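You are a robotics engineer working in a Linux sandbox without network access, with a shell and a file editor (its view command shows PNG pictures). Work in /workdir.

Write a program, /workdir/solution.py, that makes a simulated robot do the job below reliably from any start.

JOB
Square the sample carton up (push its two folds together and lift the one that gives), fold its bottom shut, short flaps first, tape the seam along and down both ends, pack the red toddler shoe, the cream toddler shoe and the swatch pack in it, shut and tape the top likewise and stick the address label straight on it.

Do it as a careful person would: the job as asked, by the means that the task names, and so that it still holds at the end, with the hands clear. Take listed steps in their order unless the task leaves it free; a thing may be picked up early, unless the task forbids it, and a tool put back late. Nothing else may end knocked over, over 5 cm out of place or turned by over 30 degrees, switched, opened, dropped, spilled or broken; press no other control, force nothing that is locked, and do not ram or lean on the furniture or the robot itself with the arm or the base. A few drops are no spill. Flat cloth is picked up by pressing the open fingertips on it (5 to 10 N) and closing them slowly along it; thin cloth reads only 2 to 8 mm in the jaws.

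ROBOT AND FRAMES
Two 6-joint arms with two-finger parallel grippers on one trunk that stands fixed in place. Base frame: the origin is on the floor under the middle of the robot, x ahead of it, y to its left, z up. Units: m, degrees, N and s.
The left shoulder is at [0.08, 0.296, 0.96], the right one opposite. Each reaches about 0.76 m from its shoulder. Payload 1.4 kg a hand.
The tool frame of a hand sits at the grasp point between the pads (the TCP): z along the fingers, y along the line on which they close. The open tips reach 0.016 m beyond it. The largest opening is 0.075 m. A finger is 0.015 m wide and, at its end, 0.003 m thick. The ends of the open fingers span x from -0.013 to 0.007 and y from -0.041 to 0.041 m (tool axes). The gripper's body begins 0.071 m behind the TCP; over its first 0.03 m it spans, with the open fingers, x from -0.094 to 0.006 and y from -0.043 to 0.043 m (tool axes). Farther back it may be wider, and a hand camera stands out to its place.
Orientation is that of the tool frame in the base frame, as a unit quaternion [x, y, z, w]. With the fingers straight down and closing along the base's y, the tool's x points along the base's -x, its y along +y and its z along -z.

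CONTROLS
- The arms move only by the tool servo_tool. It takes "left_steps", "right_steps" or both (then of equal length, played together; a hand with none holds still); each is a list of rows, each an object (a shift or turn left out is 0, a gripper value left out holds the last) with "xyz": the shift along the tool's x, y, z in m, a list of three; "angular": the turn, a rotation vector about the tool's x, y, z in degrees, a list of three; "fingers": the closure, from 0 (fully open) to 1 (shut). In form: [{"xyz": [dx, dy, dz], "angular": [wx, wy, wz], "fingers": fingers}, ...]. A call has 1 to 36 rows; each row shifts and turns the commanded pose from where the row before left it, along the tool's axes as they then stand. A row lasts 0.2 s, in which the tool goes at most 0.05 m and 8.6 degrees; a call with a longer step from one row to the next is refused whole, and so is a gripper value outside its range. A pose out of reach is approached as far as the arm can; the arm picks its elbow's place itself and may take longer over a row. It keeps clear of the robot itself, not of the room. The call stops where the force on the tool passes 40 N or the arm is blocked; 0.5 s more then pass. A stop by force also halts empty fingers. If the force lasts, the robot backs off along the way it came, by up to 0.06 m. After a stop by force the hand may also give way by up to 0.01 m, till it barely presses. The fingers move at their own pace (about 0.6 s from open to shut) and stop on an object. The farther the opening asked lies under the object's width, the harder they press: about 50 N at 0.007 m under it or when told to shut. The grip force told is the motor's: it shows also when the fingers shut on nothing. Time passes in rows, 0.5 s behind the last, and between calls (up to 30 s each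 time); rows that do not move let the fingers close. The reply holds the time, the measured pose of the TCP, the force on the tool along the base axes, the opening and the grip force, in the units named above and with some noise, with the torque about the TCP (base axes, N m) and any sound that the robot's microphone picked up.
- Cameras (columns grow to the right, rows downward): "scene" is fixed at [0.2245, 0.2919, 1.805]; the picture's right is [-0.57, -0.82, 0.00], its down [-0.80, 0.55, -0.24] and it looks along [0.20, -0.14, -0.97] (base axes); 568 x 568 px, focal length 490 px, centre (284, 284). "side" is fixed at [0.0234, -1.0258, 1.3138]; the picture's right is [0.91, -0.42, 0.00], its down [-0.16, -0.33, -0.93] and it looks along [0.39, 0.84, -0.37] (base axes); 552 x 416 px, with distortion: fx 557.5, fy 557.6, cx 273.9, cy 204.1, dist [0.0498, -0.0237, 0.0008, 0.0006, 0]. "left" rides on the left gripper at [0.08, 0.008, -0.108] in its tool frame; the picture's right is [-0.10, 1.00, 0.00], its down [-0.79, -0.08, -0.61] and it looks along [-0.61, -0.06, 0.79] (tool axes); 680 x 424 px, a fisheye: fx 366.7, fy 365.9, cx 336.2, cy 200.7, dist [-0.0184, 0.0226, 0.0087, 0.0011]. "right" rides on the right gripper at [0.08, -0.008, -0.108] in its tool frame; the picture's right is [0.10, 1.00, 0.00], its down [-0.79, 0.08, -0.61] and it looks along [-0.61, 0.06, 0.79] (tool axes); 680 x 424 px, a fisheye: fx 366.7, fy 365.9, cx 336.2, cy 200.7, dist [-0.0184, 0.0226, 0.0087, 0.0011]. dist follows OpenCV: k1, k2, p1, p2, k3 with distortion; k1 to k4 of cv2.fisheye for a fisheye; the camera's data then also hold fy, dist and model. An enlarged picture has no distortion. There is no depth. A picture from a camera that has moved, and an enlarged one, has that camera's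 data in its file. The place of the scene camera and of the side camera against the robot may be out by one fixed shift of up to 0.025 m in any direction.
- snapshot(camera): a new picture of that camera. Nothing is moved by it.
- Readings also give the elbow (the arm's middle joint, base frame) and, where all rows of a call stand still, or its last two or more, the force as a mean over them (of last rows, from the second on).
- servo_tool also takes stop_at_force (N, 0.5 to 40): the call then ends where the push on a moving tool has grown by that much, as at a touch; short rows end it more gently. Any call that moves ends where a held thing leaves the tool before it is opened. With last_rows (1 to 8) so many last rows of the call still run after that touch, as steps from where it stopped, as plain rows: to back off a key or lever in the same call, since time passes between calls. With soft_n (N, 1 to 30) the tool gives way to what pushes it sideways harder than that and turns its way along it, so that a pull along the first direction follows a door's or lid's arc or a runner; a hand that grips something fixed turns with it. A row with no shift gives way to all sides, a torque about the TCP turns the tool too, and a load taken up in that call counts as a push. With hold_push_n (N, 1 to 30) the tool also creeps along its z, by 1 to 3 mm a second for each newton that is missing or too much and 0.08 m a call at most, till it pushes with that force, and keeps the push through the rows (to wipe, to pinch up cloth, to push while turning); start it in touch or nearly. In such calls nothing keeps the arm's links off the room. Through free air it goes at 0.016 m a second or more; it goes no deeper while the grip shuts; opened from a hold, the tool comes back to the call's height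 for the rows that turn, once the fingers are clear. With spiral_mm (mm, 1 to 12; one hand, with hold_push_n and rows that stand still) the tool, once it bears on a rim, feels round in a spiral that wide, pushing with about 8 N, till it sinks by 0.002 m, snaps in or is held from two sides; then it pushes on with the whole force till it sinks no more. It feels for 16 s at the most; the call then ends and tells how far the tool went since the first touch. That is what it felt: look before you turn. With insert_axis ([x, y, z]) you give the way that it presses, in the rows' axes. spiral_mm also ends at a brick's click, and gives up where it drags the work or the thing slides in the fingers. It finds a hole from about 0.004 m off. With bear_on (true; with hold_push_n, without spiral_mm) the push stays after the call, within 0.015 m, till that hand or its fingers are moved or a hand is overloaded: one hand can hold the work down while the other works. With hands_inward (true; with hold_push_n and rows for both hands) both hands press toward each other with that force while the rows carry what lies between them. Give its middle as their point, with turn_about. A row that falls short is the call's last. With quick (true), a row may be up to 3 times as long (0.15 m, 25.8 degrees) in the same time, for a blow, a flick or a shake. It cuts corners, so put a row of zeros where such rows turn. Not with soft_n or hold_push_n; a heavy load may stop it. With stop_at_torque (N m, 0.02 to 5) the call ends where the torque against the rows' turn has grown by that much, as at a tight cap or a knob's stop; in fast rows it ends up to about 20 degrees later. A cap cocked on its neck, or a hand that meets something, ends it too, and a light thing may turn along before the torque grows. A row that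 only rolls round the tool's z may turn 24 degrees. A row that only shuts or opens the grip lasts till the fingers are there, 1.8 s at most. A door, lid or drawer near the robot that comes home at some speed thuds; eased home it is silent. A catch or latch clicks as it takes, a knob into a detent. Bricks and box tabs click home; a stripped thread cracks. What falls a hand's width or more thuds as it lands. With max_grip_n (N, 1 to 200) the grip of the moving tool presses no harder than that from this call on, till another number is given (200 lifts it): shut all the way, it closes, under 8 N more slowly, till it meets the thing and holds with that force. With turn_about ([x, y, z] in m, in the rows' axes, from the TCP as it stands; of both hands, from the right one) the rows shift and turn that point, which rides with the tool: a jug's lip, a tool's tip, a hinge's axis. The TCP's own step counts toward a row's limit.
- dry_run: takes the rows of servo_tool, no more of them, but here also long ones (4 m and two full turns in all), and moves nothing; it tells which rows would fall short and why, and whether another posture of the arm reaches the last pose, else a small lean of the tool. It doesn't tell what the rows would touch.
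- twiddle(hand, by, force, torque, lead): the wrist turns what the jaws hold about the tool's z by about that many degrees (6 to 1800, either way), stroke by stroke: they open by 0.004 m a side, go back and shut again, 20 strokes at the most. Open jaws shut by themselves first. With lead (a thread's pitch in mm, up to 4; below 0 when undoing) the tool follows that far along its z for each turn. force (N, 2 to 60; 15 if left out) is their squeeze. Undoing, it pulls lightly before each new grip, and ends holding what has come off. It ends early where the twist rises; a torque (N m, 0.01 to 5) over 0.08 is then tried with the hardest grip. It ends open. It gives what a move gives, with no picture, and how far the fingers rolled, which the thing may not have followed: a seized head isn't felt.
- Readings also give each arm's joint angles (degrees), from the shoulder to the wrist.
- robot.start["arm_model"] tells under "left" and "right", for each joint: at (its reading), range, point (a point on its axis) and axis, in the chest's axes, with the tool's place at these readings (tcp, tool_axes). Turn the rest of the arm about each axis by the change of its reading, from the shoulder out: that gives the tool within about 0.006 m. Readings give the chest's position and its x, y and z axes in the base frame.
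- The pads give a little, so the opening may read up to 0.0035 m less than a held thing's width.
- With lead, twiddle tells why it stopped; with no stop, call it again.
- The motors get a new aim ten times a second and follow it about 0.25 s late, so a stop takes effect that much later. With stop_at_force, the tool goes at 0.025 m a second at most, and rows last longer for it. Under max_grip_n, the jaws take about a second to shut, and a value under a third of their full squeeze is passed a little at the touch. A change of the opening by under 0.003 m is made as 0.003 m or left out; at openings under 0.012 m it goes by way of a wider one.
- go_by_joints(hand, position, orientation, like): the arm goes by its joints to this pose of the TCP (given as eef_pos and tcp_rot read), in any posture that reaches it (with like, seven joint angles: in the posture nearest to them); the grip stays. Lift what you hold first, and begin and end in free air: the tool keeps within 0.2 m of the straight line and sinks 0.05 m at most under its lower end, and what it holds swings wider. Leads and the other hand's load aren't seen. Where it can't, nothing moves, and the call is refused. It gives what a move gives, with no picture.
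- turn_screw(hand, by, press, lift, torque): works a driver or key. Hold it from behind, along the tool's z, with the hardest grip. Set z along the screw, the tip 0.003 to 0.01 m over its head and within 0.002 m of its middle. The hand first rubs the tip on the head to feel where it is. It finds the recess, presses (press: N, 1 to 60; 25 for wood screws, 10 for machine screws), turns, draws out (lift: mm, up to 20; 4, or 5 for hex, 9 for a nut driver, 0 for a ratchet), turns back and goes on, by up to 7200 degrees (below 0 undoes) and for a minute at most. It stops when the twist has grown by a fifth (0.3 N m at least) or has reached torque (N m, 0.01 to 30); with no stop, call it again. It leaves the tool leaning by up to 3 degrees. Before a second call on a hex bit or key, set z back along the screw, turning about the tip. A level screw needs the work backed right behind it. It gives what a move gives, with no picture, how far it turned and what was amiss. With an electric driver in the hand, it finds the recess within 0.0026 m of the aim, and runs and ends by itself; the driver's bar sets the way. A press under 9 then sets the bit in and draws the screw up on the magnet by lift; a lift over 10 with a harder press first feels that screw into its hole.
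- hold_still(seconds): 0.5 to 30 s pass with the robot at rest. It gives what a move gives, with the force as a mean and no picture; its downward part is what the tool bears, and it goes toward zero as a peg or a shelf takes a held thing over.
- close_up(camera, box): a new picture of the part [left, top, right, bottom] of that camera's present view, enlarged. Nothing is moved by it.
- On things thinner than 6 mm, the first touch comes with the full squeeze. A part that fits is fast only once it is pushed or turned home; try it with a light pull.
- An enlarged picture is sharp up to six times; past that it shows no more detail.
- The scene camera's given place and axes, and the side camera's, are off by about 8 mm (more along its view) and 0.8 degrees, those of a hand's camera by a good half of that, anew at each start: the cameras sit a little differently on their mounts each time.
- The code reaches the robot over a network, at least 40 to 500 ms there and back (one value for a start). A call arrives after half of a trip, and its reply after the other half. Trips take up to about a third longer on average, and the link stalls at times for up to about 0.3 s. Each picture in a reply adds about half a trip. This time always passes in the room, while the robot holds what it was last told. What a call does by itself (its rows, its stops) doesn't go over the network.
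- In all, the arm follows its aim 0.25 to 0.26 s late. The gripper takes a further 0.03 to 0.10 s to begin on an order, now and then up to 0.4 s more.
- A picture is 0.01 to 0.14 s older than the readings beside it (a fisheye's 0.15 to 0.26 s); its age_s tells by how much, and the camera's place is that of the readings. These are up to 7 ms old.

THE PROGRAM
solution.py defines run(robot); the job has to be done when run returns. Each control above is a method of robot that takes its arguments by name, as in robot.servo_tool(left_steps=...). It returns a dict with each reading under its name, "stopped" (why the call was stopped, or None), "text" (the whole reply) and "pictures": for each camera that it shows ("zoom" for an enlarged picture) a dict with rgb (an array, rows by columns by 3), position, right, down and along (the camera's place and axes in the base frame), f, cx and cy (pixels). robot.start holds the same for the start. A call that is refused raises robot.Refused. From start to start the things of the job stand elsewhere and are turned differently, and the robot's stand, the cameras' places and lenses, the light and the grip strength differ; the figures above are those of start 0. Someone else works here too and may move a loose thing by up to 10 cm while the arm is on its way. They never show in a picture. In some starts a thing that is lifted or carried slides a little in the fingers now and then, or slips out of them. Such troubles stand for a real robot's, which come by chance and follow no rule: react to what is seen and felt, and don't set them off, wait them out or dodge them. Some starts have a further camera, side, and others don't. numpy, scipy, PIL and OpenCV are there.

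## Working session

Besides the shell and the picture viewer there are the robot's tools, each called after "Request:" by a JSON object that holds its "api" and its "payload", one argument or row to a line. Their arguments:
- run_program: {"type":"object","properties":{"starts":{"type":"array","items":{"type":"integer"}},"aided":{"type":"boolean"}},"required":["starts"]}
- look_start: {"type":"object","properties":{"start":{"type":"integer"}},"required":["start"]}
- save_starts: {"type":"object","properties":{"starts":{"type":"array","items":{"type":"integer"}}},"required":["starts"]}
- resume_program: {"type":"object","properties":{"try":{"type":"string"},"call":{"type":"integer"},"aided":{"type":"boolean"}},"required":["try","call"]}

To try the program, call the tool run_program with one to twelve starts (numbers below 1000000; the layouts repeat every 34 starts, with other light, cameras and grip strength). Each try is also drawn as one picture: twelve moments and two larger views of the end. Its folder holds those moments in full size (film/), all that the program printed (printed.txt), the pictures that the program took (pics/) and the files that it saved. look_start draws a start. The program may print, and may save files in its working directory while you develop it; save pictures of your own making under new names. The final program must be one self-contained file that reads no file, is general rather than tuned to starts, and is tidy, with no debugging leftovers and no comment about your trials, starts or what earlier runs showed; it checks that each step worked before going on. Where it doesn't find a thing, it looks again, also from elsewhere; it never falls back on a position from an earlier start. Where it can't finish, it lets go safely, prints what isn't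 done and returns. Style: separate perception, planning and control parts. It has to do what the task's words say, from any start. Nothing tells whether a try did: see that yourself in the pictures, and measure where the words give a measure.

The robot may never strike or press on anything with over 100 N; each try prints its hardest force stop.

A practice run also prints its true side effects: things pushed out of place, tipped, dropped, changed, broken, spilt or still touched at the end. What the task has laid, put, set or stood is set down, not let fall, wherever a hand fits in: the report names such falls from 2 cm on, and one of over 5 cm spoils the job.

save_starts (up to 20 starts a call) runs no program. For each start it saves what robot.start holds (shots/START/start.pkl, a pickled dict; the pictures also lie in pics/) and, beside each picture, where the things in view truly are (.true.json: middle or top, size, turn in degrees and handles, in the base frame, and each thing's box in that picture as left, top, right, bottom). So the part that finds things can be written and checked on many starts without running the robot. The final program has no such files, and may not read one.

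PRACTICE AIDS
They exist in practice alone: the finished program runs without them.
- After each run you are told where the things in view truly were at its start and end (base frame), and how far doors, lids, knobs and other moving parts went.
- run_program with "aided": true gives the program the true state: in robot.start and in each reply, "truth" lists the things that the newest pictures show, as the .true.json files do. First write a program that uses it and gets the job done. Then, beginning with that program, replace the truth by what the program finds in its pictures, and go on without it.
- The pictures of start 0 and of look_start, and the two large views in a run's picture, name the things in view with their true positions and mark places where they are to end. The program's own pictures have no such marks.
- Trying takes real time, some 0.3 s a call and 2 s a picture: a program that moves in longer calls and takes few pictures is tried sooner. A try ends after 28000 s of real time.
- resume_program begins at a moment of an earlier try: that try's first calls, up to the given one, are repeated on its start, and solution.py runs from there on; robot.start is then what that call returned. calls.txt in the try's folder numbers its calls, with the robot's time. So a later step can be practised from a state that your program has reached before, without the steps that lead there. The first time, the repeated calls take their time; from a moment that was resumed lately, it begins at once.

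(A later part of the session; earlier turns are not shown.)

```bash
cd /workdir && ls && wc -l src/*.py && ls runs | tail -15
```

```text
__pycache__
an
b.sh
bak
dev
last.sh
mk.sh
mont.py
pics
plot.py
py.sh
runs
shots
solution.py
sq.sh
src
start0
t.sh
u.sh
v.sh
   392 src/a_geometry.py
   537 src/b_perception.py
   828 src/c_planning.py
   201 src/d_control.py
   722 src/e_job.py
  2680 total
062_start97
062_start98
062_start99
064_start104
064_start105
064_start106
064_start107
064_start108
064_start109
064_start110
064_start111
064_start112
064_start89
064_start98
064_start99
```

```bash
cd /workdir && cat src/e_job.py
```

```text
# ======================================================================================================
# JOB
# ======================================================================================================

FINDERS = {'gun': find_gun, 'label': find_label_on_feeder, 'red shoe': find_red_shoe, 'cream shoe': find_cream_shoe,
           'swatch pack': find_swatch}
SIGHTS = ((25, 30, 0), (0, 12, 0), (-5, 5, 45), (25, 10, 90), (5, 30, 90))
TRIES = 6
FLAP_BEGUN, FLAP_DOWN = 28, 40
GUN_DROOP, ROLLER_DRIFT = 5, -0.007


class GivenUp(Trouble):
    """A step has failed in all of its tries."""


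def retried(step):
    """A step that is begun anew after a mishap."""
    def tries(job, *arguments):
        for mishaps in itertools.count():
            job.mishaps = mishaps
            try:
                return step(job, *arguments)
            except GivenUp:
                raise
            except Trouble as trouble:
                if mishaps == TRIES - 1:
                    raise GivenUp(trouble) from trouble
                print(f'Trying again: {trouble}.')
            job.let_go()
            if job.carton:
                job.see_carton(job.carton, *job.hoped)

    return tries


def feasible(stroke, limit=2):
    if stroke.strain > limit:
        raise Trouble('the arms have no room for it')
    return stroke


class Missed(Trouble):
    """The fingers have shut on something of the wrong width."""


@dataclass
class Held:
    """A thing in a hand, with the phases that take it from its place and balls round it."""
    name: str
    hand: str
    phases: dict
    balls: np.ndarray


@dataclass
class Trim:
    """What the roller's way is shifted by after it has left a part bare: across the seam, at its end, and up the wall."""
    aside: float = 0.0
    farther: float = 0.0
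    higher: float = 0.0


class Job:
    def __init__(self, robot):
        self.arms, self.eyes = Arms(robot), Eyes(robot)
        self.bench = Bench((0, 1), {})
        self.carton = self.station = self.held = self.gun_home = None
        self.hoped, self.mishaps = [], 0
        self.flaps_free = self.strip_laid = self.gun_taken = False
        self.trim, self.strayed, self.heelward = Trim(), 0.0, 0.0
        self.label_bite = 0.011

    def steps(self):
        return [('find the things', self.survey),
                ('square the carton up', self.square),
                ('stand it bottom up', self.stand_up),
                ('fold the short bottom flaps', partial(self.fold_short_flaps, 152)),
                ('fold the long bottom flaps', self.fold_long_flaps),
                ('tape the bottom', self.tape),
                ('lay the carton down', partial(self.tip, True)),
                ('stand it on its bottom', partial(self.tip, False)),
                ('pack the swatch pack', partial(self.pack, 'swatch pack', (0.081, 0))),
                ('turn the free end to the right', self.turn_round),
                ('pack the red shoe', partial(self.pack, 'red shoe', (0.041, 0.034))),
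                ('pack the cream shoe', partial(self.pack, 'cream shoe', (0.041, -0.031))),
                ('fold the short top flaps', partial(self.fold_short_flaps, 110)),
                ('fold the long top flaps', self.fold_long_flaps),
                ('tape the top', self.tape),
                ('stick the label on', self.label)]

    # --- Getting about ---

    def load(self, hand):
        return self.held.balls if self.held and self.held.hand == hand else NO_BALLS

    def balls(self, *hands):
        arms = self.arms
        return np.vstack([arm_balls(hand, arms.true_joints(hand), arms.opening(hand), self.load(hand)) for hand in hands or SIDE])

    def travel(self, goals):
        """Takes hands to their goals round all that stands in the way: together if they can, else one by one."""
        arms = self.arms
        carried = [self.held.name] if self.held and self.held.name != 'label' else []
        boxes = self.bench.boxes(*carried) + (self.carton.boxes() if self.carton else [UNSEEN_THINGS])

        def route(hand, other):
            goal = goals[hand]
            return find_route(hand, arms.true_joints(hand), inverse(hand, goal.tcp, goal.axes)[0].clip(JOINT_LOW, JOINT_HIGH),
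                              max(goal.opening, arms.opening(hand)), self.load(hand), boxes, other)

        def swept(hand, way):
            return arm_balls(hand, way, FULL_OPENING, self.load(hand))

        def aims(hand, way):
            """The fingers stay as they are until they are well away."""
            early = replace(goals[hand], opening=arms.aim[hand].opening)
            return [aim_of(hand, joints, early if index < len(way) / 2 else goals[hand]) for index, joints in enumerate(way)] + [goals[hand]]

        def follow(ways):
            every = 3 if max(np.abs(np.diff(way, axis=0)).max() for way in ways.values()) < 2.5 else 1
            arms.move({hand: aims(hand, way[every:-1:every]) for hand, way in ways.items()}, step=0.025 if self.held else 0.04, swing=8)

        if len(goals) == 2:
            ways = {hand: route(hand, NO_BALLS)[0] for hand in goals}
            first, second = (swept(*item) for item in ways.items())
            gaps = gap_between(first, second)
            out_of_step = np.r_[gap_between(first[3:], second[:-3]), gap_between(first[:-3], second[3:])]
            if min(*gaps, *out_of_step) > min(0.03, gaps[0] - 0.003, gaps[-1] - 0.003):
                return follow(ways)
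        for hand in sorted(goals, key=lambda hand: -SIDE[hand] * (goals[hand].tcp - arms.pose(hand)[0])[1]):
            follow({hand: route(hand, self.balls(of_hand(hand, 'right', 'left')))[0]})

    def stand_aside(self, *hands, swing=55):
        self.travel({hand: aside(hand, swing) for hand in hands or SIDE})

    def come(self, paths):
        self.travel({hand: path[0] for hand, path in paths.items()})
        if any(path[1:] for path in paths.values()):
            self.arms.move({hand: path[1:] or path for hand, path in paths.items()}, step=0.018)
        self.arms.settle(*paths)
        if any(np.linalg.norm(self.arms.lag(hand)) > 0.025 for hand in paths):
            raise Blocked('a hand does not get to its place')

    def ready(self, plan):
        """The stroke of a plan; the carton is first shifted if the arms have too little room for it where it stands."""
        stroke = plan(self.carton, self.bench)
        for _ in range(2):
            better = stroke if stroke.sound else best_place(plan, self.carton, self.bench)
            if better.strain > stroke.strain - 0.15:
                break
            self.shift(better.place)
            stroke = plan(self.carton, self.bench)
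        return feasible(stroke)

    def draw_back(self):
        """Both hands stop pushing and leave the work the way their fingers came."""
        def way_out(hand):
            aim, empty = self.arms.where(hand), not self.held or self.held.hand != hand
            if empty:
                aim = replace(aim, weight=0.0, opening=min(self.arms.opening(hand) + 0.008, FULL_OPENING))
            if isinstance(self.carton, Carton) and self.carton.upper == OPEN and self.carton.hollow().distance(aim.tcp) < -0.015:
                return [aim, aim.shifted(UP * (self.carton.rim + FLAP + 0.05 - aim.tcp[2]))]
            way = [aim.shifted(UP * up - aim.axes[:, 2] * back * empty) for up, back in ((0.004, 0.05), (0.04, 0.06))]
            return [aim] + [clear for clear in way if inverse(hand, clear.tcp, clear.axes)[1] > 0]

        with suppress(Blocked):
            self.arms.work({hand: way_out(hand) for hand in SIDE})

    def let_go(self):
        """Frees the hands after a mishap; what they still hold goes back to its place."""
        for _ in range(3):
            if self.held and not self.holds(self.held.name, self.held.hand):
                self.held = None
            self.draw_back()
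            with suppress(Blocked):
                if self.held:
                    self.put_back()
                return self.stand_aside()
        raise Trouble('the hands do not get free')

    # --- Looking ---

    def look(self, centre, radius):
        return self.eyes.zoom(centre, radius, self.balls())

    def hand_view(self, hand):
        return self.eyes.hand_view(hand, self.arms.pose(hand), self.arms.read_pose(hand))

    def see_carton(self, *states):
        """Finds the carton in one of these states, the first being the one expected."""
        self.carton = states[0]
        for swing, radius, least in ((None, 0.25, 0.86), (45, 0.28, 0.8), (85, 0.42, 0.62)):
            if swing:
                self.stand_aside(swing=swing)
            look = self.look(at_height(self.carton.centre, TABLE + 0.08), radius + 0.04 * isinstance(self.carton, FlatCarton))
            found = find_carton(look, *states, least=least)
            if found:
                fallen = isinstance(found, Carton) and found.lying and found.shear < -82
                self.carton, self.hoped = found.flattened() if fallen else found, []
                return
        raise Trouble('the carton is not as it should be')

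    def long_flap_angles(self):
        for swing in (None, 60, 95):
            if swing:
                self.stand_aside(swing=swing)
            look = self.look(self.carton.middle, 0.25)
            angles = [flap_angle(look, self.carton, way * self.carton.across) for way in (-1, 1)]
            if None not in angles:
                return angles
        raise Trouble('the flaps are not to be seen')

    def search(self, known):
        """Looks for a thing: where it was, then all over the table with the arms out of the way, then from the hands."""
        if known:
            yield self.look(known.centre, 0.2)
        for swing in (95, 60):
            self.stand_aside(swing=swing)
            if known:
                yield self.look(known.centre, 0.25)
            yield from (self.look(np.array([0.48, y, TABLE]), 0.3) for y in (0.4, 0, -0.4))
        spots = [np.array([x, y, TABLE]) for y in (0.42, 0.17, -0.4) for x in (0.33, 0.46, 0.6)]
        for spot in [known.centre] + spots if known else spots:
            stroke = plan_peek(spot, self.bench, self.carton.boxes())
            if stroke.strain < 1:
                (hand,) = stroke.phases['come']
                self.come(stroke.phases['come'])
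                yield self.eyes.from_above(self.hand_view(hand))

    def see_thing(self, name, looks=()):
        for look in itertools.chain(looks, self.search(self.bench.things.get(name))):
            found = FINDERS[name](look)
            if found:
                self.bench.things[name] = found
                return found
        raise Trouble(f'the {name} is nowhere to be seen')

    @retried
    def calibrate(self):
        arms, eyes = self.arms, self.eyes
        for swing in (70, 100):
            self.stand_aside(swing=swing)
            flat = find_flat_carton(eyes.overview(self.balls())) or find_flat_carton(self.look(np.array([0.45, -0.1, TABLE]), 0.4))
            if flat:
                break
        else:
            raise Trouble('the carton is nowhere to be seen')
        hand_looks = {hand: [] for hand in SIDE}
        for angles in SIGHTS:
            stroke = plan_sight(flat, self.bench, *angles)
            with suppress(Blocked):
                if stroke.strain < 1.5:
                    self.come(stroke.phases['come'])
                    for hand in SIDE:
                        hand_looks[hand].append((eyes.as_read(hand), arms.joints(hand)))
        if len(hand_looks['left']) < 3:
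            raise Trouble('the hands do not get a sight of the carton')
        self.stand_aside(swing=95)
        scene_look = self.look(flat.centre, 0.29)
        still = find_carton(scene_look, flat)
        if not still or np.linalg.norm(still.centre - flat.centre) > 0.012:
            raise Trouble('the carton has moved')
        calibration = Calibration(still, scene_look, hand_looks)
        if calibration.solve() < 0.55:
            raise Trouble('the cameras disagree about the carton')
        arms.correct(calibration.arm_error)
        eyes.scene_error, eyes.mount_error = calibration.scene_error, calibration.mount_error
        self.carton = calibration.flat

    def survey(self):
        self.calibrate()
        self.bench.edge = find_table_edge(self.eyes.overview(self.balls()))
        looks = [self.look(np.array([0.46, y, TABLE]), 0.28) for y in (0.32, -0.38)]
        for name in FINDERS:
            self.see_thing(name, looks)
        self.gun_home = self.bench.things['gun']

    # --- Taking things ---

    def holds(self, name, hand):
        least, most = self.bench.things[name].GRIPPED
        return least < self.arms.opening(hand) < most

    def grasp(self, name, phases, squeeze=None):
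        arms, (hand,) = self.arms, phases['grasp']
        self.come(phases['reach'])
        arms.move(phases['grasp'], step=0.01)
        if np.linalg.norm(arms.lag(hand)) > 0.014:
            raise Trouble(f'the fingers do not get round the {name}')
        arms.settle(hand)
        arms.grip(hand, 0, squeeze or self.bench.things[name].SQUEEZE)
        arms.wait(0.5)
        if not self.holds(name, hand):
            self.release(phases)
            raise Missed(f'the fingers missed the {name}')

    def lift(self, held, paths, step=0.012):
        self.held = held
        self.arms.work(paths, step)
        if not self.holds(held.name, held.hand):
            raise Trouble(f'the {held.name} slipped out')

    def release(self, phases):
        """Opens the fingers and takes the hand back the way that it came for a thing."""
        (hand,) = phases['grasp']
        way = (phases['reach'][hand] + phases['grasp'][hand])[::-1]
        self.arms.grip(hand, way[0].opening)
        self.held = None
        self.arms.move({hand: way}, step=0.02)

    def put_back(self):
        hand, phases = self.held.hand, self.held.phases
        self.come({hand: phases['lift'][hand][::-1]})
        self.arms.work({hand: [replace(phases['grasp'][hand][-1], opening=0)]}, 0.006)
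        self.release(phases)

    # --- Moving the carton ---

    def handle(self, stroke):
        """Plays a stroke that needs no feeling, and looks at what came of it."""
        come, *work, go = stroke.phases.values()
        self.come(come)
        self.hoped = [stroke.result]
        for paths in work:
            self.arms.work(paths)
        self.arms.move(go, step=0.02)
        self.see_carton(stroke.result, self.carton)

    def drag(self, stroke):
        """Slides the flat carton; the hands lead by as much as its friction holds them back."""
        arms, lead = self.arms, {hand: ZERO for hand in SIDE}
        self.come(stroke.phases['come'])
        arms.work(stroke.phases['press'], 0.006)
        for aims in zip(*stroke.phases['pull'].values()):
            arms.work({hand: [aim.shifted(lead[hand])] for hand, aim in zip(SIDE, aims)})
            lead = {hand: at_height(lead[hand] + 0.7 * (aim.point - arms.point(hand)), 0).clip(-0.045, 0.045) for hand, aim in zip(SIDE, aims)}
< truncated lines 339-401 >
...self.carton.lying != lying:
            raise Trouble('the carton did not turn over')

    # --- Folding ---

    @retried
    def square(self):
        arms = self.arms
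        flat = isinstance(self.carton, FlatCarton)
        if not flat and abs(self.carton.shear) < 15:
            return
        stroke = self.ready(plan_square) if flat else feasible(plan_square(self.carton.flattened(), self.bench), 3)
        phases, along = stroke.phases, self.carton.along
        felt = {hand: ZERO for hand in SIDE}
        self.hoped = [stroke.result] + [replace(stroke.result, shear=shear) for shear in (-45, -65)]

        def work(paths, step=0.012, effort=1):
            arms.work({hand: [aim.shifted(felt[hand], push=aim.push * effort) for aim in path] for hand, path in paths.items()}, step)

        def closing():
            """How much the hands still lack of their way toward each other."""
            return (arms.lag('left') - arms.lag('right')) @ along

        if flat:
            self.come(phases['come'])
            work(phases['touch'], 0.005)
            if any(arms.lag(hand)[2] < -0.015 for hand in SIDE):
                raise Trouble('a fingertip does not get down beside its fold')
            work(phases['close'], 0.005)
            felt = {hand: -along * (arms.lag(hand) @ along) - UP * arms.lag(hand)[2].clip(-0.005, 0.005) for hand in SIDE}
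            if abs((felt['left'] - felt['right']) @ along) > 0.022:
                raise Trouble('the fingertips missed the folds')
            work(phases['lift'], 0.005)
            lifted = closing()
            if lifted < -0.04:
                raise Trouble('the fingertips lost the folds')
            work(phases['press'])
            work(phases['raise'])
            for effort in (1, 1.4, 1.9):
                work({hand: path[-1:] for hand, path in phases['raise'].items()}, effort=effort)
                if -0.045 < closing() < lifted + 0.0055 - 0.009 * (effort - 1):
                    break
            else:
                work({hand: [replace(path[-1], push=path[-1].push * share) for share in (1, 0)] for hand, path in phases['close'].items()})
                raise Trouble('the fold did not give')
            work(phases['open'], effort=effort)
            work(phases['regrip'])
        else:
            self.come({hand: [path[-1].shifted(UP * up) for up in (0.1, 0.003)] for hand, path in phases['regrip'].items()})
        for name in ('erect', 'bear', 'yield', 'overbend'):
            work(phases[name], 0.02 if name == 'yield' else 0.012)
        arms.wait(14)
        work(phases['ease'])
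        arms.move(phases['go'])
        self.see_carton(*self.hoped, self.carton)
        if isinstance(self.carton, FlatCarton) or abs(self.carton.shear) > 15:
            raise Trouble('the carton is not square')

    def push_flaps(self, name, paths):
        (self.come if name.startswith('come') else self.arms.work)(paths)
        if any(np.linalg.norm(self.arms.lag(hand)) > (0.015 if name == 'hold' else 0.028) for hand in paths):
            raise Trouble('a flap does not go down')

    def fold(self, stroke):
        """Folds flaps and keeps them down for a while, so that they spring back less."""
        arms = self.arms
        *work, (_, ease), (_, go) = stroke.phases.items()
        for phase in work:
            self.push_flaps(*phase)
        self.hoped = [stroke.result]
        arms.wait(14)
        arms.work(ease)
        arms.move(go, step=0.02)
        self.see_carton(stroke.result)

    @retried
    def fold_short_flaps(self, bend):
        """Both at once; after a mishap, one at a time."""
        backings = SIDE if self.mishaps else [None]
        if self.carton.upper == self.carton.lower == OPEN:
            self.handle(plan_bend(self.carton, self.bench))
        for backing in backings:
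            self.fold(self.ready(partial(plan_short_flaps, bend=bend, backing=backing)))

    def straddle(self):
        """Folds one long flap after the other. The first draws the carton along, so it is looked at again in between."""
        stroke = self.ready(plan_straddle)
        phases = stroke.phases
        for name in ('come', 'hold', 'work', 'leave'):
            self.push_flaps(name, phases.pop(name))
        drawn = replace(self.carton.moved(*-0.014 * self.carton.across[:2]), upper=(90, 0, 57))
        self.stand_aside('right', swing=30)
        self.carton = find_carton(self.look(drawn.middle, 0.25), drawn, least=0.8, most_hidden=0.45) or drawn
        for name in set(phases) - {'yield'}:
            phases[name] = {hand: [aim.carried(stroke.place, self.carton) for aim in path] for hand, path in phases[name].items()}
        self.fold(Stroke(phases, result=replace(self.carton, upper=SPRUNG)))

    @retried
    def fold_long_flaps(self):
        """Till both stay so far down that a hand from above will shut them."""
        short, *long = self.carton.upper
        if self.mishaps or any(long):
            long = self.long_flap_angles()
            self.see_carton(replace(self.carton, upper=(short, *long)))
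        if min(long) > FLAP_DOWN:
            return
        if max(long) > FLAP_BEGUN:
            self.fold(self.ready(plan_second_flap))
        elif short < 85 or self.mishaps:
            self.straddle()
        else:
            self.fold(self.ready(plan_long_flaps))
        if min(self.long_flap_angles()) <= FLAP_DOWN:
            raise Trouble('a long flap stands up again')

    # --- Taping ---

    def tape(self):
        """Two strips that overlap in the middle of the seam, each running down one end."""
        self.flaps_free = True
        self.tape_left_half()
        self.turn_round()
        self.tape_left_half()

    @retried
    def gun_at_hand(self):
        """Finds the gun. Where someone else has put it is its new home; one that has fallen awkwardly is first laid right."""
        arms = self.arms
        for _ in range(3):
            self.stand_aside('left')
            gun = self.see_thing('gun')
            if not self.gun_taken and np.linalg.norm((gun.centre - self.gun_home.centre)[:2]) > 0.028:
                self.gun_home = Gun(gun.centre, gun.heading)
            if type(gun) is Gun and abs(wrap(gun.heading - self.gun_home.heading)) < 60:
                return gun
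            stroke = self.ready(partial(plan_lay_gun if isinstance(gun, StandingGun) else plan_right_gun, home=self.gun_home))
            self.gun_taken, phases = True, stroke.phases
            self.grasp('gun', phases, None if isinstance(gun, StandingGun) else 18)
            self.lift(Held('gun', 'left', phases, stroke.load), phases['lift'])
            self.come(phases['over'])
            arms.work(phases['lay'], 0.008)
            arms.grip('left', phases['go']['left'][0].opening)
            self.held, self.bench.things['gun'] = None, stroke.result
            arms.work(phases['go'])
        raise Trouble('the gun does not lie right')

    @retried
    def tape_left_half(self):
        if self.mishaps and self.flaps_free and any(self.long_flap_angles()):
            self.fold_long_flaps()
        arms, gun = self.arms, self.gun_at_hand()
        stroke = self.ready(plan_tape)
        phases, (tilt, make_phases) = stroke.phases, stroke.result
        self.come(phases['come'])
        arms.work(phases['hold'], 0.006)
        if arms.lag('right')[2] < -0.014:
            raise Trouble('the flaps do not shut')
        self.hoped, self.carton = [self.carton], replace(self.carton, upper=SHUT, shear=0.0)
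        self.grasp('gun', phases)
        self.bench.things['gun'], self.gun_taken = self.gun_home, True
        self.lift(Held('gun', 'left', gun_phases(self.gun_home, tilt), stroke.load), phases['lift'])
        droop, trim = 0, self.trim
        for _ in range(0 if self.strip_laid else 3):
            rips = self.lay_strip(make_phases(tilt + droop))
            if rips is None:
                trim.higher -= 0.009
            elif rips < 2:
                droop = GUN_DROOP - droop
            elif rips == 2:
                trim.higher += 0.006
            else:
                self.strip_laid = True
                break
        self.put_back()
        self.gun_taken = False
        arms.work(phases['release'], 0.008)
        self.see_carton(self.carton, *self.hoped)
        laid, self.strip_laid = self.strip_laid, False
        end, *seam = taped(self.look(self.carton.middle, 0.2), self.carton, self.carton.top)[:6]
        if not end or not all(seam):
            trim.farther = min(trim.farther + 0.005 * (not end), 0.015)
            if not all(seam) or trim.farther > 0.007:
                trim.aside = np.clip(trim.aside + 0.007 * np.sign(ROLLER_DRIFT - self.strayed), -0.012, 0.012)
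            raise Trouble('the tape does not cover the seam')
        self.carton = replace(self.carton, upper=SHUT, shear=0.0)
        if not laid:
            raise Trouble('the tape does not run down the end')

    def lay_strip(self, phases):
        """Runs the roller along the seam and down the end.

        Tells how often tape was heard to unroll on the way down, or None if the roller met the end too high and ran back over it.
        """
        arms, trim, across = self.arms, self.trim, self.carton.across
        lead = rise = astray = 0.0

        def roll(paths, most_lag=0.035):
            nonlocal lead, astray
            arms.work({**paths, 'left': [aim.shifted(across * (trim.aside + lead) + UP * rise) for aim in paths['left']]}, 0.006, 3)
            astray = lead - arms.lag('left') @ across
            lead = np.clip(lead - 0.6 * astray, -0.012, 0.012)
            if np.linalg.norm(arms.lag('left')) > most_lag:
                raise Trouble('the roller has left the carton')
            return arms.heard

        self.come(phases['over'])
        end = {'left': [aim.shifted(-self.carton.along * trim.farther) for aim in phases['end']['left']]}
        self.flaps_free &= sum(roll(paths).count('rip') for paths in (phases['press'], phases['seam'], end)) < 2
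        self.strayed, rise = astray, trim.higher - arms.lag('left')[2].clip(-0.012, 0.012)
        roll(phases['round'])
        heard = roll(phases['lean'], math.inf)
        overrun, sunk = np.linalg.norm(arms.lag('left')) > 0.03, arms.lag('left')[2]
        if overrun:
            arms.work({'left': [arms.where('left')]})
            roll(phases['round'])
        else:
            back_up = [phases['lean']['left'][-1].shifted(UP * min(sunk + 0.003, 0.012))] if sunk > 0.001 else []
            heard += ''.join(roll({'left': [aim]}) for aim in back_up + phases['leg']['left'])
        arms.work(phases['ease'])
        arms.work(phases['cut'], 0.015)
        arms.move(phases['go'], step=0.02)
        return None if overrun else heard[heard.find('rip'):].split('snap')[0].count('rip')

    # --- Packing and labelling ---

    @retried
    def pack(self, name, spot):
        arms, is_shoe = self.arms, 'shoe' in name
        self.stand_aside(swing=95)
        if self.carton.hollow().distance(self.see_thing(name).centre) < 0:
            del self.bench.things[name]
            return
        stroke = self.ready(partial(plan_pack, name=name, spot=spot, heelward=self.heelward * is_shoe))
        phases = stroke.phases
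        self.stand_aside('right', swing=95)

        def near_end():
            (tcp, axes), hold = arms.pose('left'), stroke.result
            length, _, height = self.bench.things[name].SIZE
            return self.hand_view('left'), tcp + axes @ (hold.middle + hold.axes @ (0.022 - length / 2, 0, -height / 2))

        try:
            self.grasp(name, phases)
        except Missed:
            self.heelward = min(self.heelward + 0.006, 0.012)
            raise
        self.lift(Held(name, 'left', phases, stroke.load), phases['lift'])
        lifted = near_end() if is_shoe else None
        self.come(phases['over'])
        if lifted and is_background([lifted, near_end()]):
            raise Trouble(f'the {name} is held too near its end')
        for aim in phases['lower']['left']:
            arms.move({'left': [aim]}, step=0.012)
            if arms.lag('left')[2] < -0.015 and arms.point('left')[2] > TABLE + 0.065:
                raise Trouble(f'the {name} does not go in')
        arms.work(phases['set'], 0.004)
        if not self.holds(name, 'left'):
            raise Trouble(f'the {name} slipped out')
        arms.grip('left', phases['go']['left'][0].opening)
        self.held, self.heelward = None, 0.0
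        del self.bench.things[name]
        arms.work(phases['go'], 0.015)
        self.see_carton(self.carton)

    @retried
    def stick_label(self):
        arms = self.arms
        self.stand_aside(swing=95)
        self.see_thing('label')
        stroke = self.ready(partial(plan_label, bite=self.label_bite))
        phases = stroke.phases
        self.stand_aside('left')
        try:
            self.grasp('label', phases)
        except Missed:
            self.label_bite -= 0.006
            raise
        self.lift(Held('label', 'right', phases, np.array([[0, 0, 0.06, 0.05]])), phases['lift'], 0.006)
        self.come(phases['over'])
        laid, self.held.balls = stroke.result, NO_BALLS
        if find_label_on_feeder(self.look(self.bench.things['label'].centre, 0.22)):
            self.held, self.label_bite = None, self.label_bite + 0.005
            raise Trouble('the fingers missed the label')
        arms.move(phases['lay'], step=0.008)
        arms.settle('right')
        for _ in range(2):
            seen = find_label_over_carton(self.look(laid.centre, 0.15), laid)
            if not seen or abs(seen.heading - laid.heading) < 1.5:
                break
            for name in ('lay', 'touch', 'go'):
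                phases[name] = {'right': [aim.carried(seen, laid) for aim in phases[name]['right']]}
            arms.move({'right': phases['lay']['right'][-1:]}, step=0.004)
        arms.work(phases['touch'])
        self.come(phases['near'])
        arms.work(phases['pin'], 0.006)
        arms.grip('right', 0.011)
        self.held = None
        arms.work(phases['go'], 0.006)
        arms.work(phases['dab'])
        self.stand_aside()
        return laid

    def label(self):
        laid = self.stick_label()
        self.see_carton(self.carton)
        seen = find_label_over_carton(self.look(laid.centre, 0.17), laid)
        if not seen or abs(wrap(seen.heading - self.carton.heading, 180)) > 8:
            raise Trouble('the label does not sit straight on the carton')


def run(robot):
    job = Job(robot)
    steps = job.steps()
    for done, (_, step) in enumerate(steps):
        try:
            step()
        except (Trouble, robot.Refused) as trouble:
            with suppress(Trouble, robot.Refused):
                job.let_go()
            print(f'Stopped: {trouble}. Not done: {", ".join(name for name, _ in steps[done:])}.')
            return
    print('The carton is packed, taped and labelled.')
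```

```bash
cd /workdir; sed -n 339,402p src/e_job.py; cat t.sh u.sh v.sh sq.sh mk.sh; ls runs/064_start106 | head -40
```

```text
        arms.work({hand: [arms.where(hand), arms.where(hand).shifted(UP * 0.08)] for hand in SIDE})
        self.carton = stroke.result
        self.stand_aside()
        self.see_carton(self.carton)

    @retried
    def shift(self, goal):
        """Brings the carton as close to the goal as the hands can."""
        def distance(carton):
            return math.hypot((goal.heading - carton.heading) / 7, np.linalg.norm((goal.centre - carton.centre)[:2]) / 0.016)

        flat = isinstance(goal, FlatCarton)
        for _ in range(7):
            if distance(self.carton) < 1:
                return
            stroke = (plan_drag if flat else plan_shift)(self.carton, self.bench, goal)
            if distance(stroke.result) > distance(self.carton) - 0.5:
                return
            (self.drag if flat else self.handle)(stroke)

    def turn_round(self):
        heading = self.carton.heading + 180
        for liked in (self.carton.centre, self.station.centre, self.station.centre - AHEAD * 0.04):
            self.shift(replace(self.carton, centre=turning_spot(liked, self.bench), heading=heading))
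            if abs(self.carton.heading - heading) < 60:
                self.carton = self.carton.moved(0, 0, -180)
                return
        raise Trouble('the carton does not turn round')

    @retried
    def stand_up(self):
        arms = self.arms
        beside_gun = np.array([0.4, self.bench.things['gun'].centre[1] - 0.25, TABLE])
        self.station = plan_tape(Carton(beside_gun, -85, SHUT), self.bench, movable=True).place
        if isinstance(self.carton, FlatCarton) or self.carton.lying:
            self.square()
            stroke = feasible(plan_stand(self.carton, self.bench, self.station), 3)
            phases, (hand,) = stroke.phases, stroke.phases['come']
            self.stand_aside(of_hand(hand, 'right', 'left'))
            self.hoped = [stroke.result, replace(self.carton, shear=-40)]
            self.come(phases['come'])
            if arms.lag(hand)[2] < -0.008:
                raise Trouble('a finger rests on the flap')
            arms.move(phases['grasp'], step=0.01)
            arms.settle(hand)
            arms.work(phases['hook'], 0.008)
            arms.grip(hand, 0, 25)
            if arms.opening(hand) < 0.0015:
                arms.move({hand: (phases['come'][hand] + phases['grasp'][hand])[::-1]})
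                raise Trouble('the fingers missed the flap')
            arms.work(phases['swing'])
            arms.grip(hand, 0.03)
            arms.work(phases['set'], 0.006)
            arms.move(phases['go'], step=0.015)
            self.see_carton(*self.hoped, self.carton)
        if isinstance(self.carton, FlatCarton) or self.carton.lying:
            raise Trouble('the carton did not stand up')

    @retried
    def tip(self, lying):
        if self.carton.lying != lying:
            self.handle(self.ready(partial(plan_tip, goal=self.station)))
        if self.carton.lying != lying:
            raise Trouble('the carton did not turn over')
#!/bin/bash
# t.sh NNN S from to [regex]: compact trace between two calls
awk -v a=$3 -v b=$4 '{if($1+0>0)c=$1+0; if($1=="pic")c=$2+0} c>=a&&c<=b' /workdir/runs/$1_start$2/trace.txt | grep -v '^ *[0-9]* *[0-9]*s settle' | grep -E "${5:-.}" | sed -E 's/follow.travel/f/; s/tape_left_half/T/; s/stand_aside/aside/; s/\.tries//; s/ +/ /g; s/^ ?([0-9]+) [0-9]+s/\1/; s/ [bt]:[-01,]*( |$)/ /g; s/ [bt]:[-01,]*( |$)/ /g; s/close_up scene|snapshot//' | cut -c1-170
#!/bin/bash
/workdir/t.sh "$@" | sed -E 's/ w(89|9[012])//; s/ t-?(89|90) / /; s/ b:(89|90|-),(89|90|-),(89|90|-),(89|90|-)//; s/\.ROUND\././' | awk '{k=""; if(match($0,/ c\[[^]]*\] h-?[0-9]*/)){k=substr($0,RSTART,RLENGTH); if(k==p) $0=substr($0,1,RSTART-1) substr($0,RSTART+RLENGTH); p=k} if(match($0,/ t:[-0-9,]*/)){k=substr($0,RSTART,RLENGTH); if(k==q) $0=substr($0,1,RSTART-1) substr($0,RSTART+RLENGTH); q=k} print}' | cut -c1-125
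#!/bin/bash
# v.sh RUN START STEP [exclude regex] : compact trace of one step
sed -n "/=== $3 /,/=== $(($3+1)) /p" /workdir/runs/$1_start$2/trace.txt | grep -Ev "pic |settle|follow|come\.|===${4:+|$4}" | sed -E 's/ b:[-0-9,]*//g; s/ +[0-9]+s / /; s/ t-?[0-9]+ w[0-9]+//; s/fold\.//; s/ +/ /g; s/ 79[123]\]/]/; s/tape_left_half/T/; s/lay_strip/L/; s/take2\.//' | awk '{k=""; if(match($0,/ c\[[^]]*\] h-?[0-9]*/)){k=substr($0,RSTART,RLENGTH); if(k==p) $0=substr($0,1,RSTART-1) substr($0,RSTART+RLENGTH); p=k} if(match($0,/ t:[-0-9,]*/)){k=substr($0,RSTART,RLENGTH); if(k==q) $0=substr($0,1,RSTART-1) substr($0,RSTART+RLENGTH); q=k} print}' | cut -c1-${W:-100}
#!/bin/bash
sed -n '/=== 1 /,/=== 2 /p' /workdir/runs/$1_start$2/trace.txt | grep -E '^ *[0-9]+ +[0-9]+s square|!!' | sed -E 's/^ *([0-9]+) +[0-9]+s square */\1 /; s/ b:.*//; s/ +/ /g; s/ t-?[0-9]+//' | head -${3:-20}
#!/bin/bash
cd /workdir; (cat src/[a-e]_*.py; echo "RES='$RES'.split(); STOP=${STOP:-99}; HELP=${HELP:-1}; SHOTS=${SHOTS:-1}; RETRY=${RETRY:-0}"; cat dev/h.py $EXTRA) > solution.py && python3 -m py_compile solution.py
[ -n "$RES" ] || python3 -u dev/smoke.py
calls.txt
ck0.pkl
ck108.pkl
ck259.pkl
ck268.pkl
ck277.pkl
ck30.pkl
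ck309.pkl
ck335.pkl
ck363.pkl
ck391.pkl
ck399.pkl
ck425.pkl
ck49.pkl
ck61.pkl
ck87.pkl
film
film.png
log.pkl
pics
printed.txt
see.pkl
solution.py
trace.txt
```

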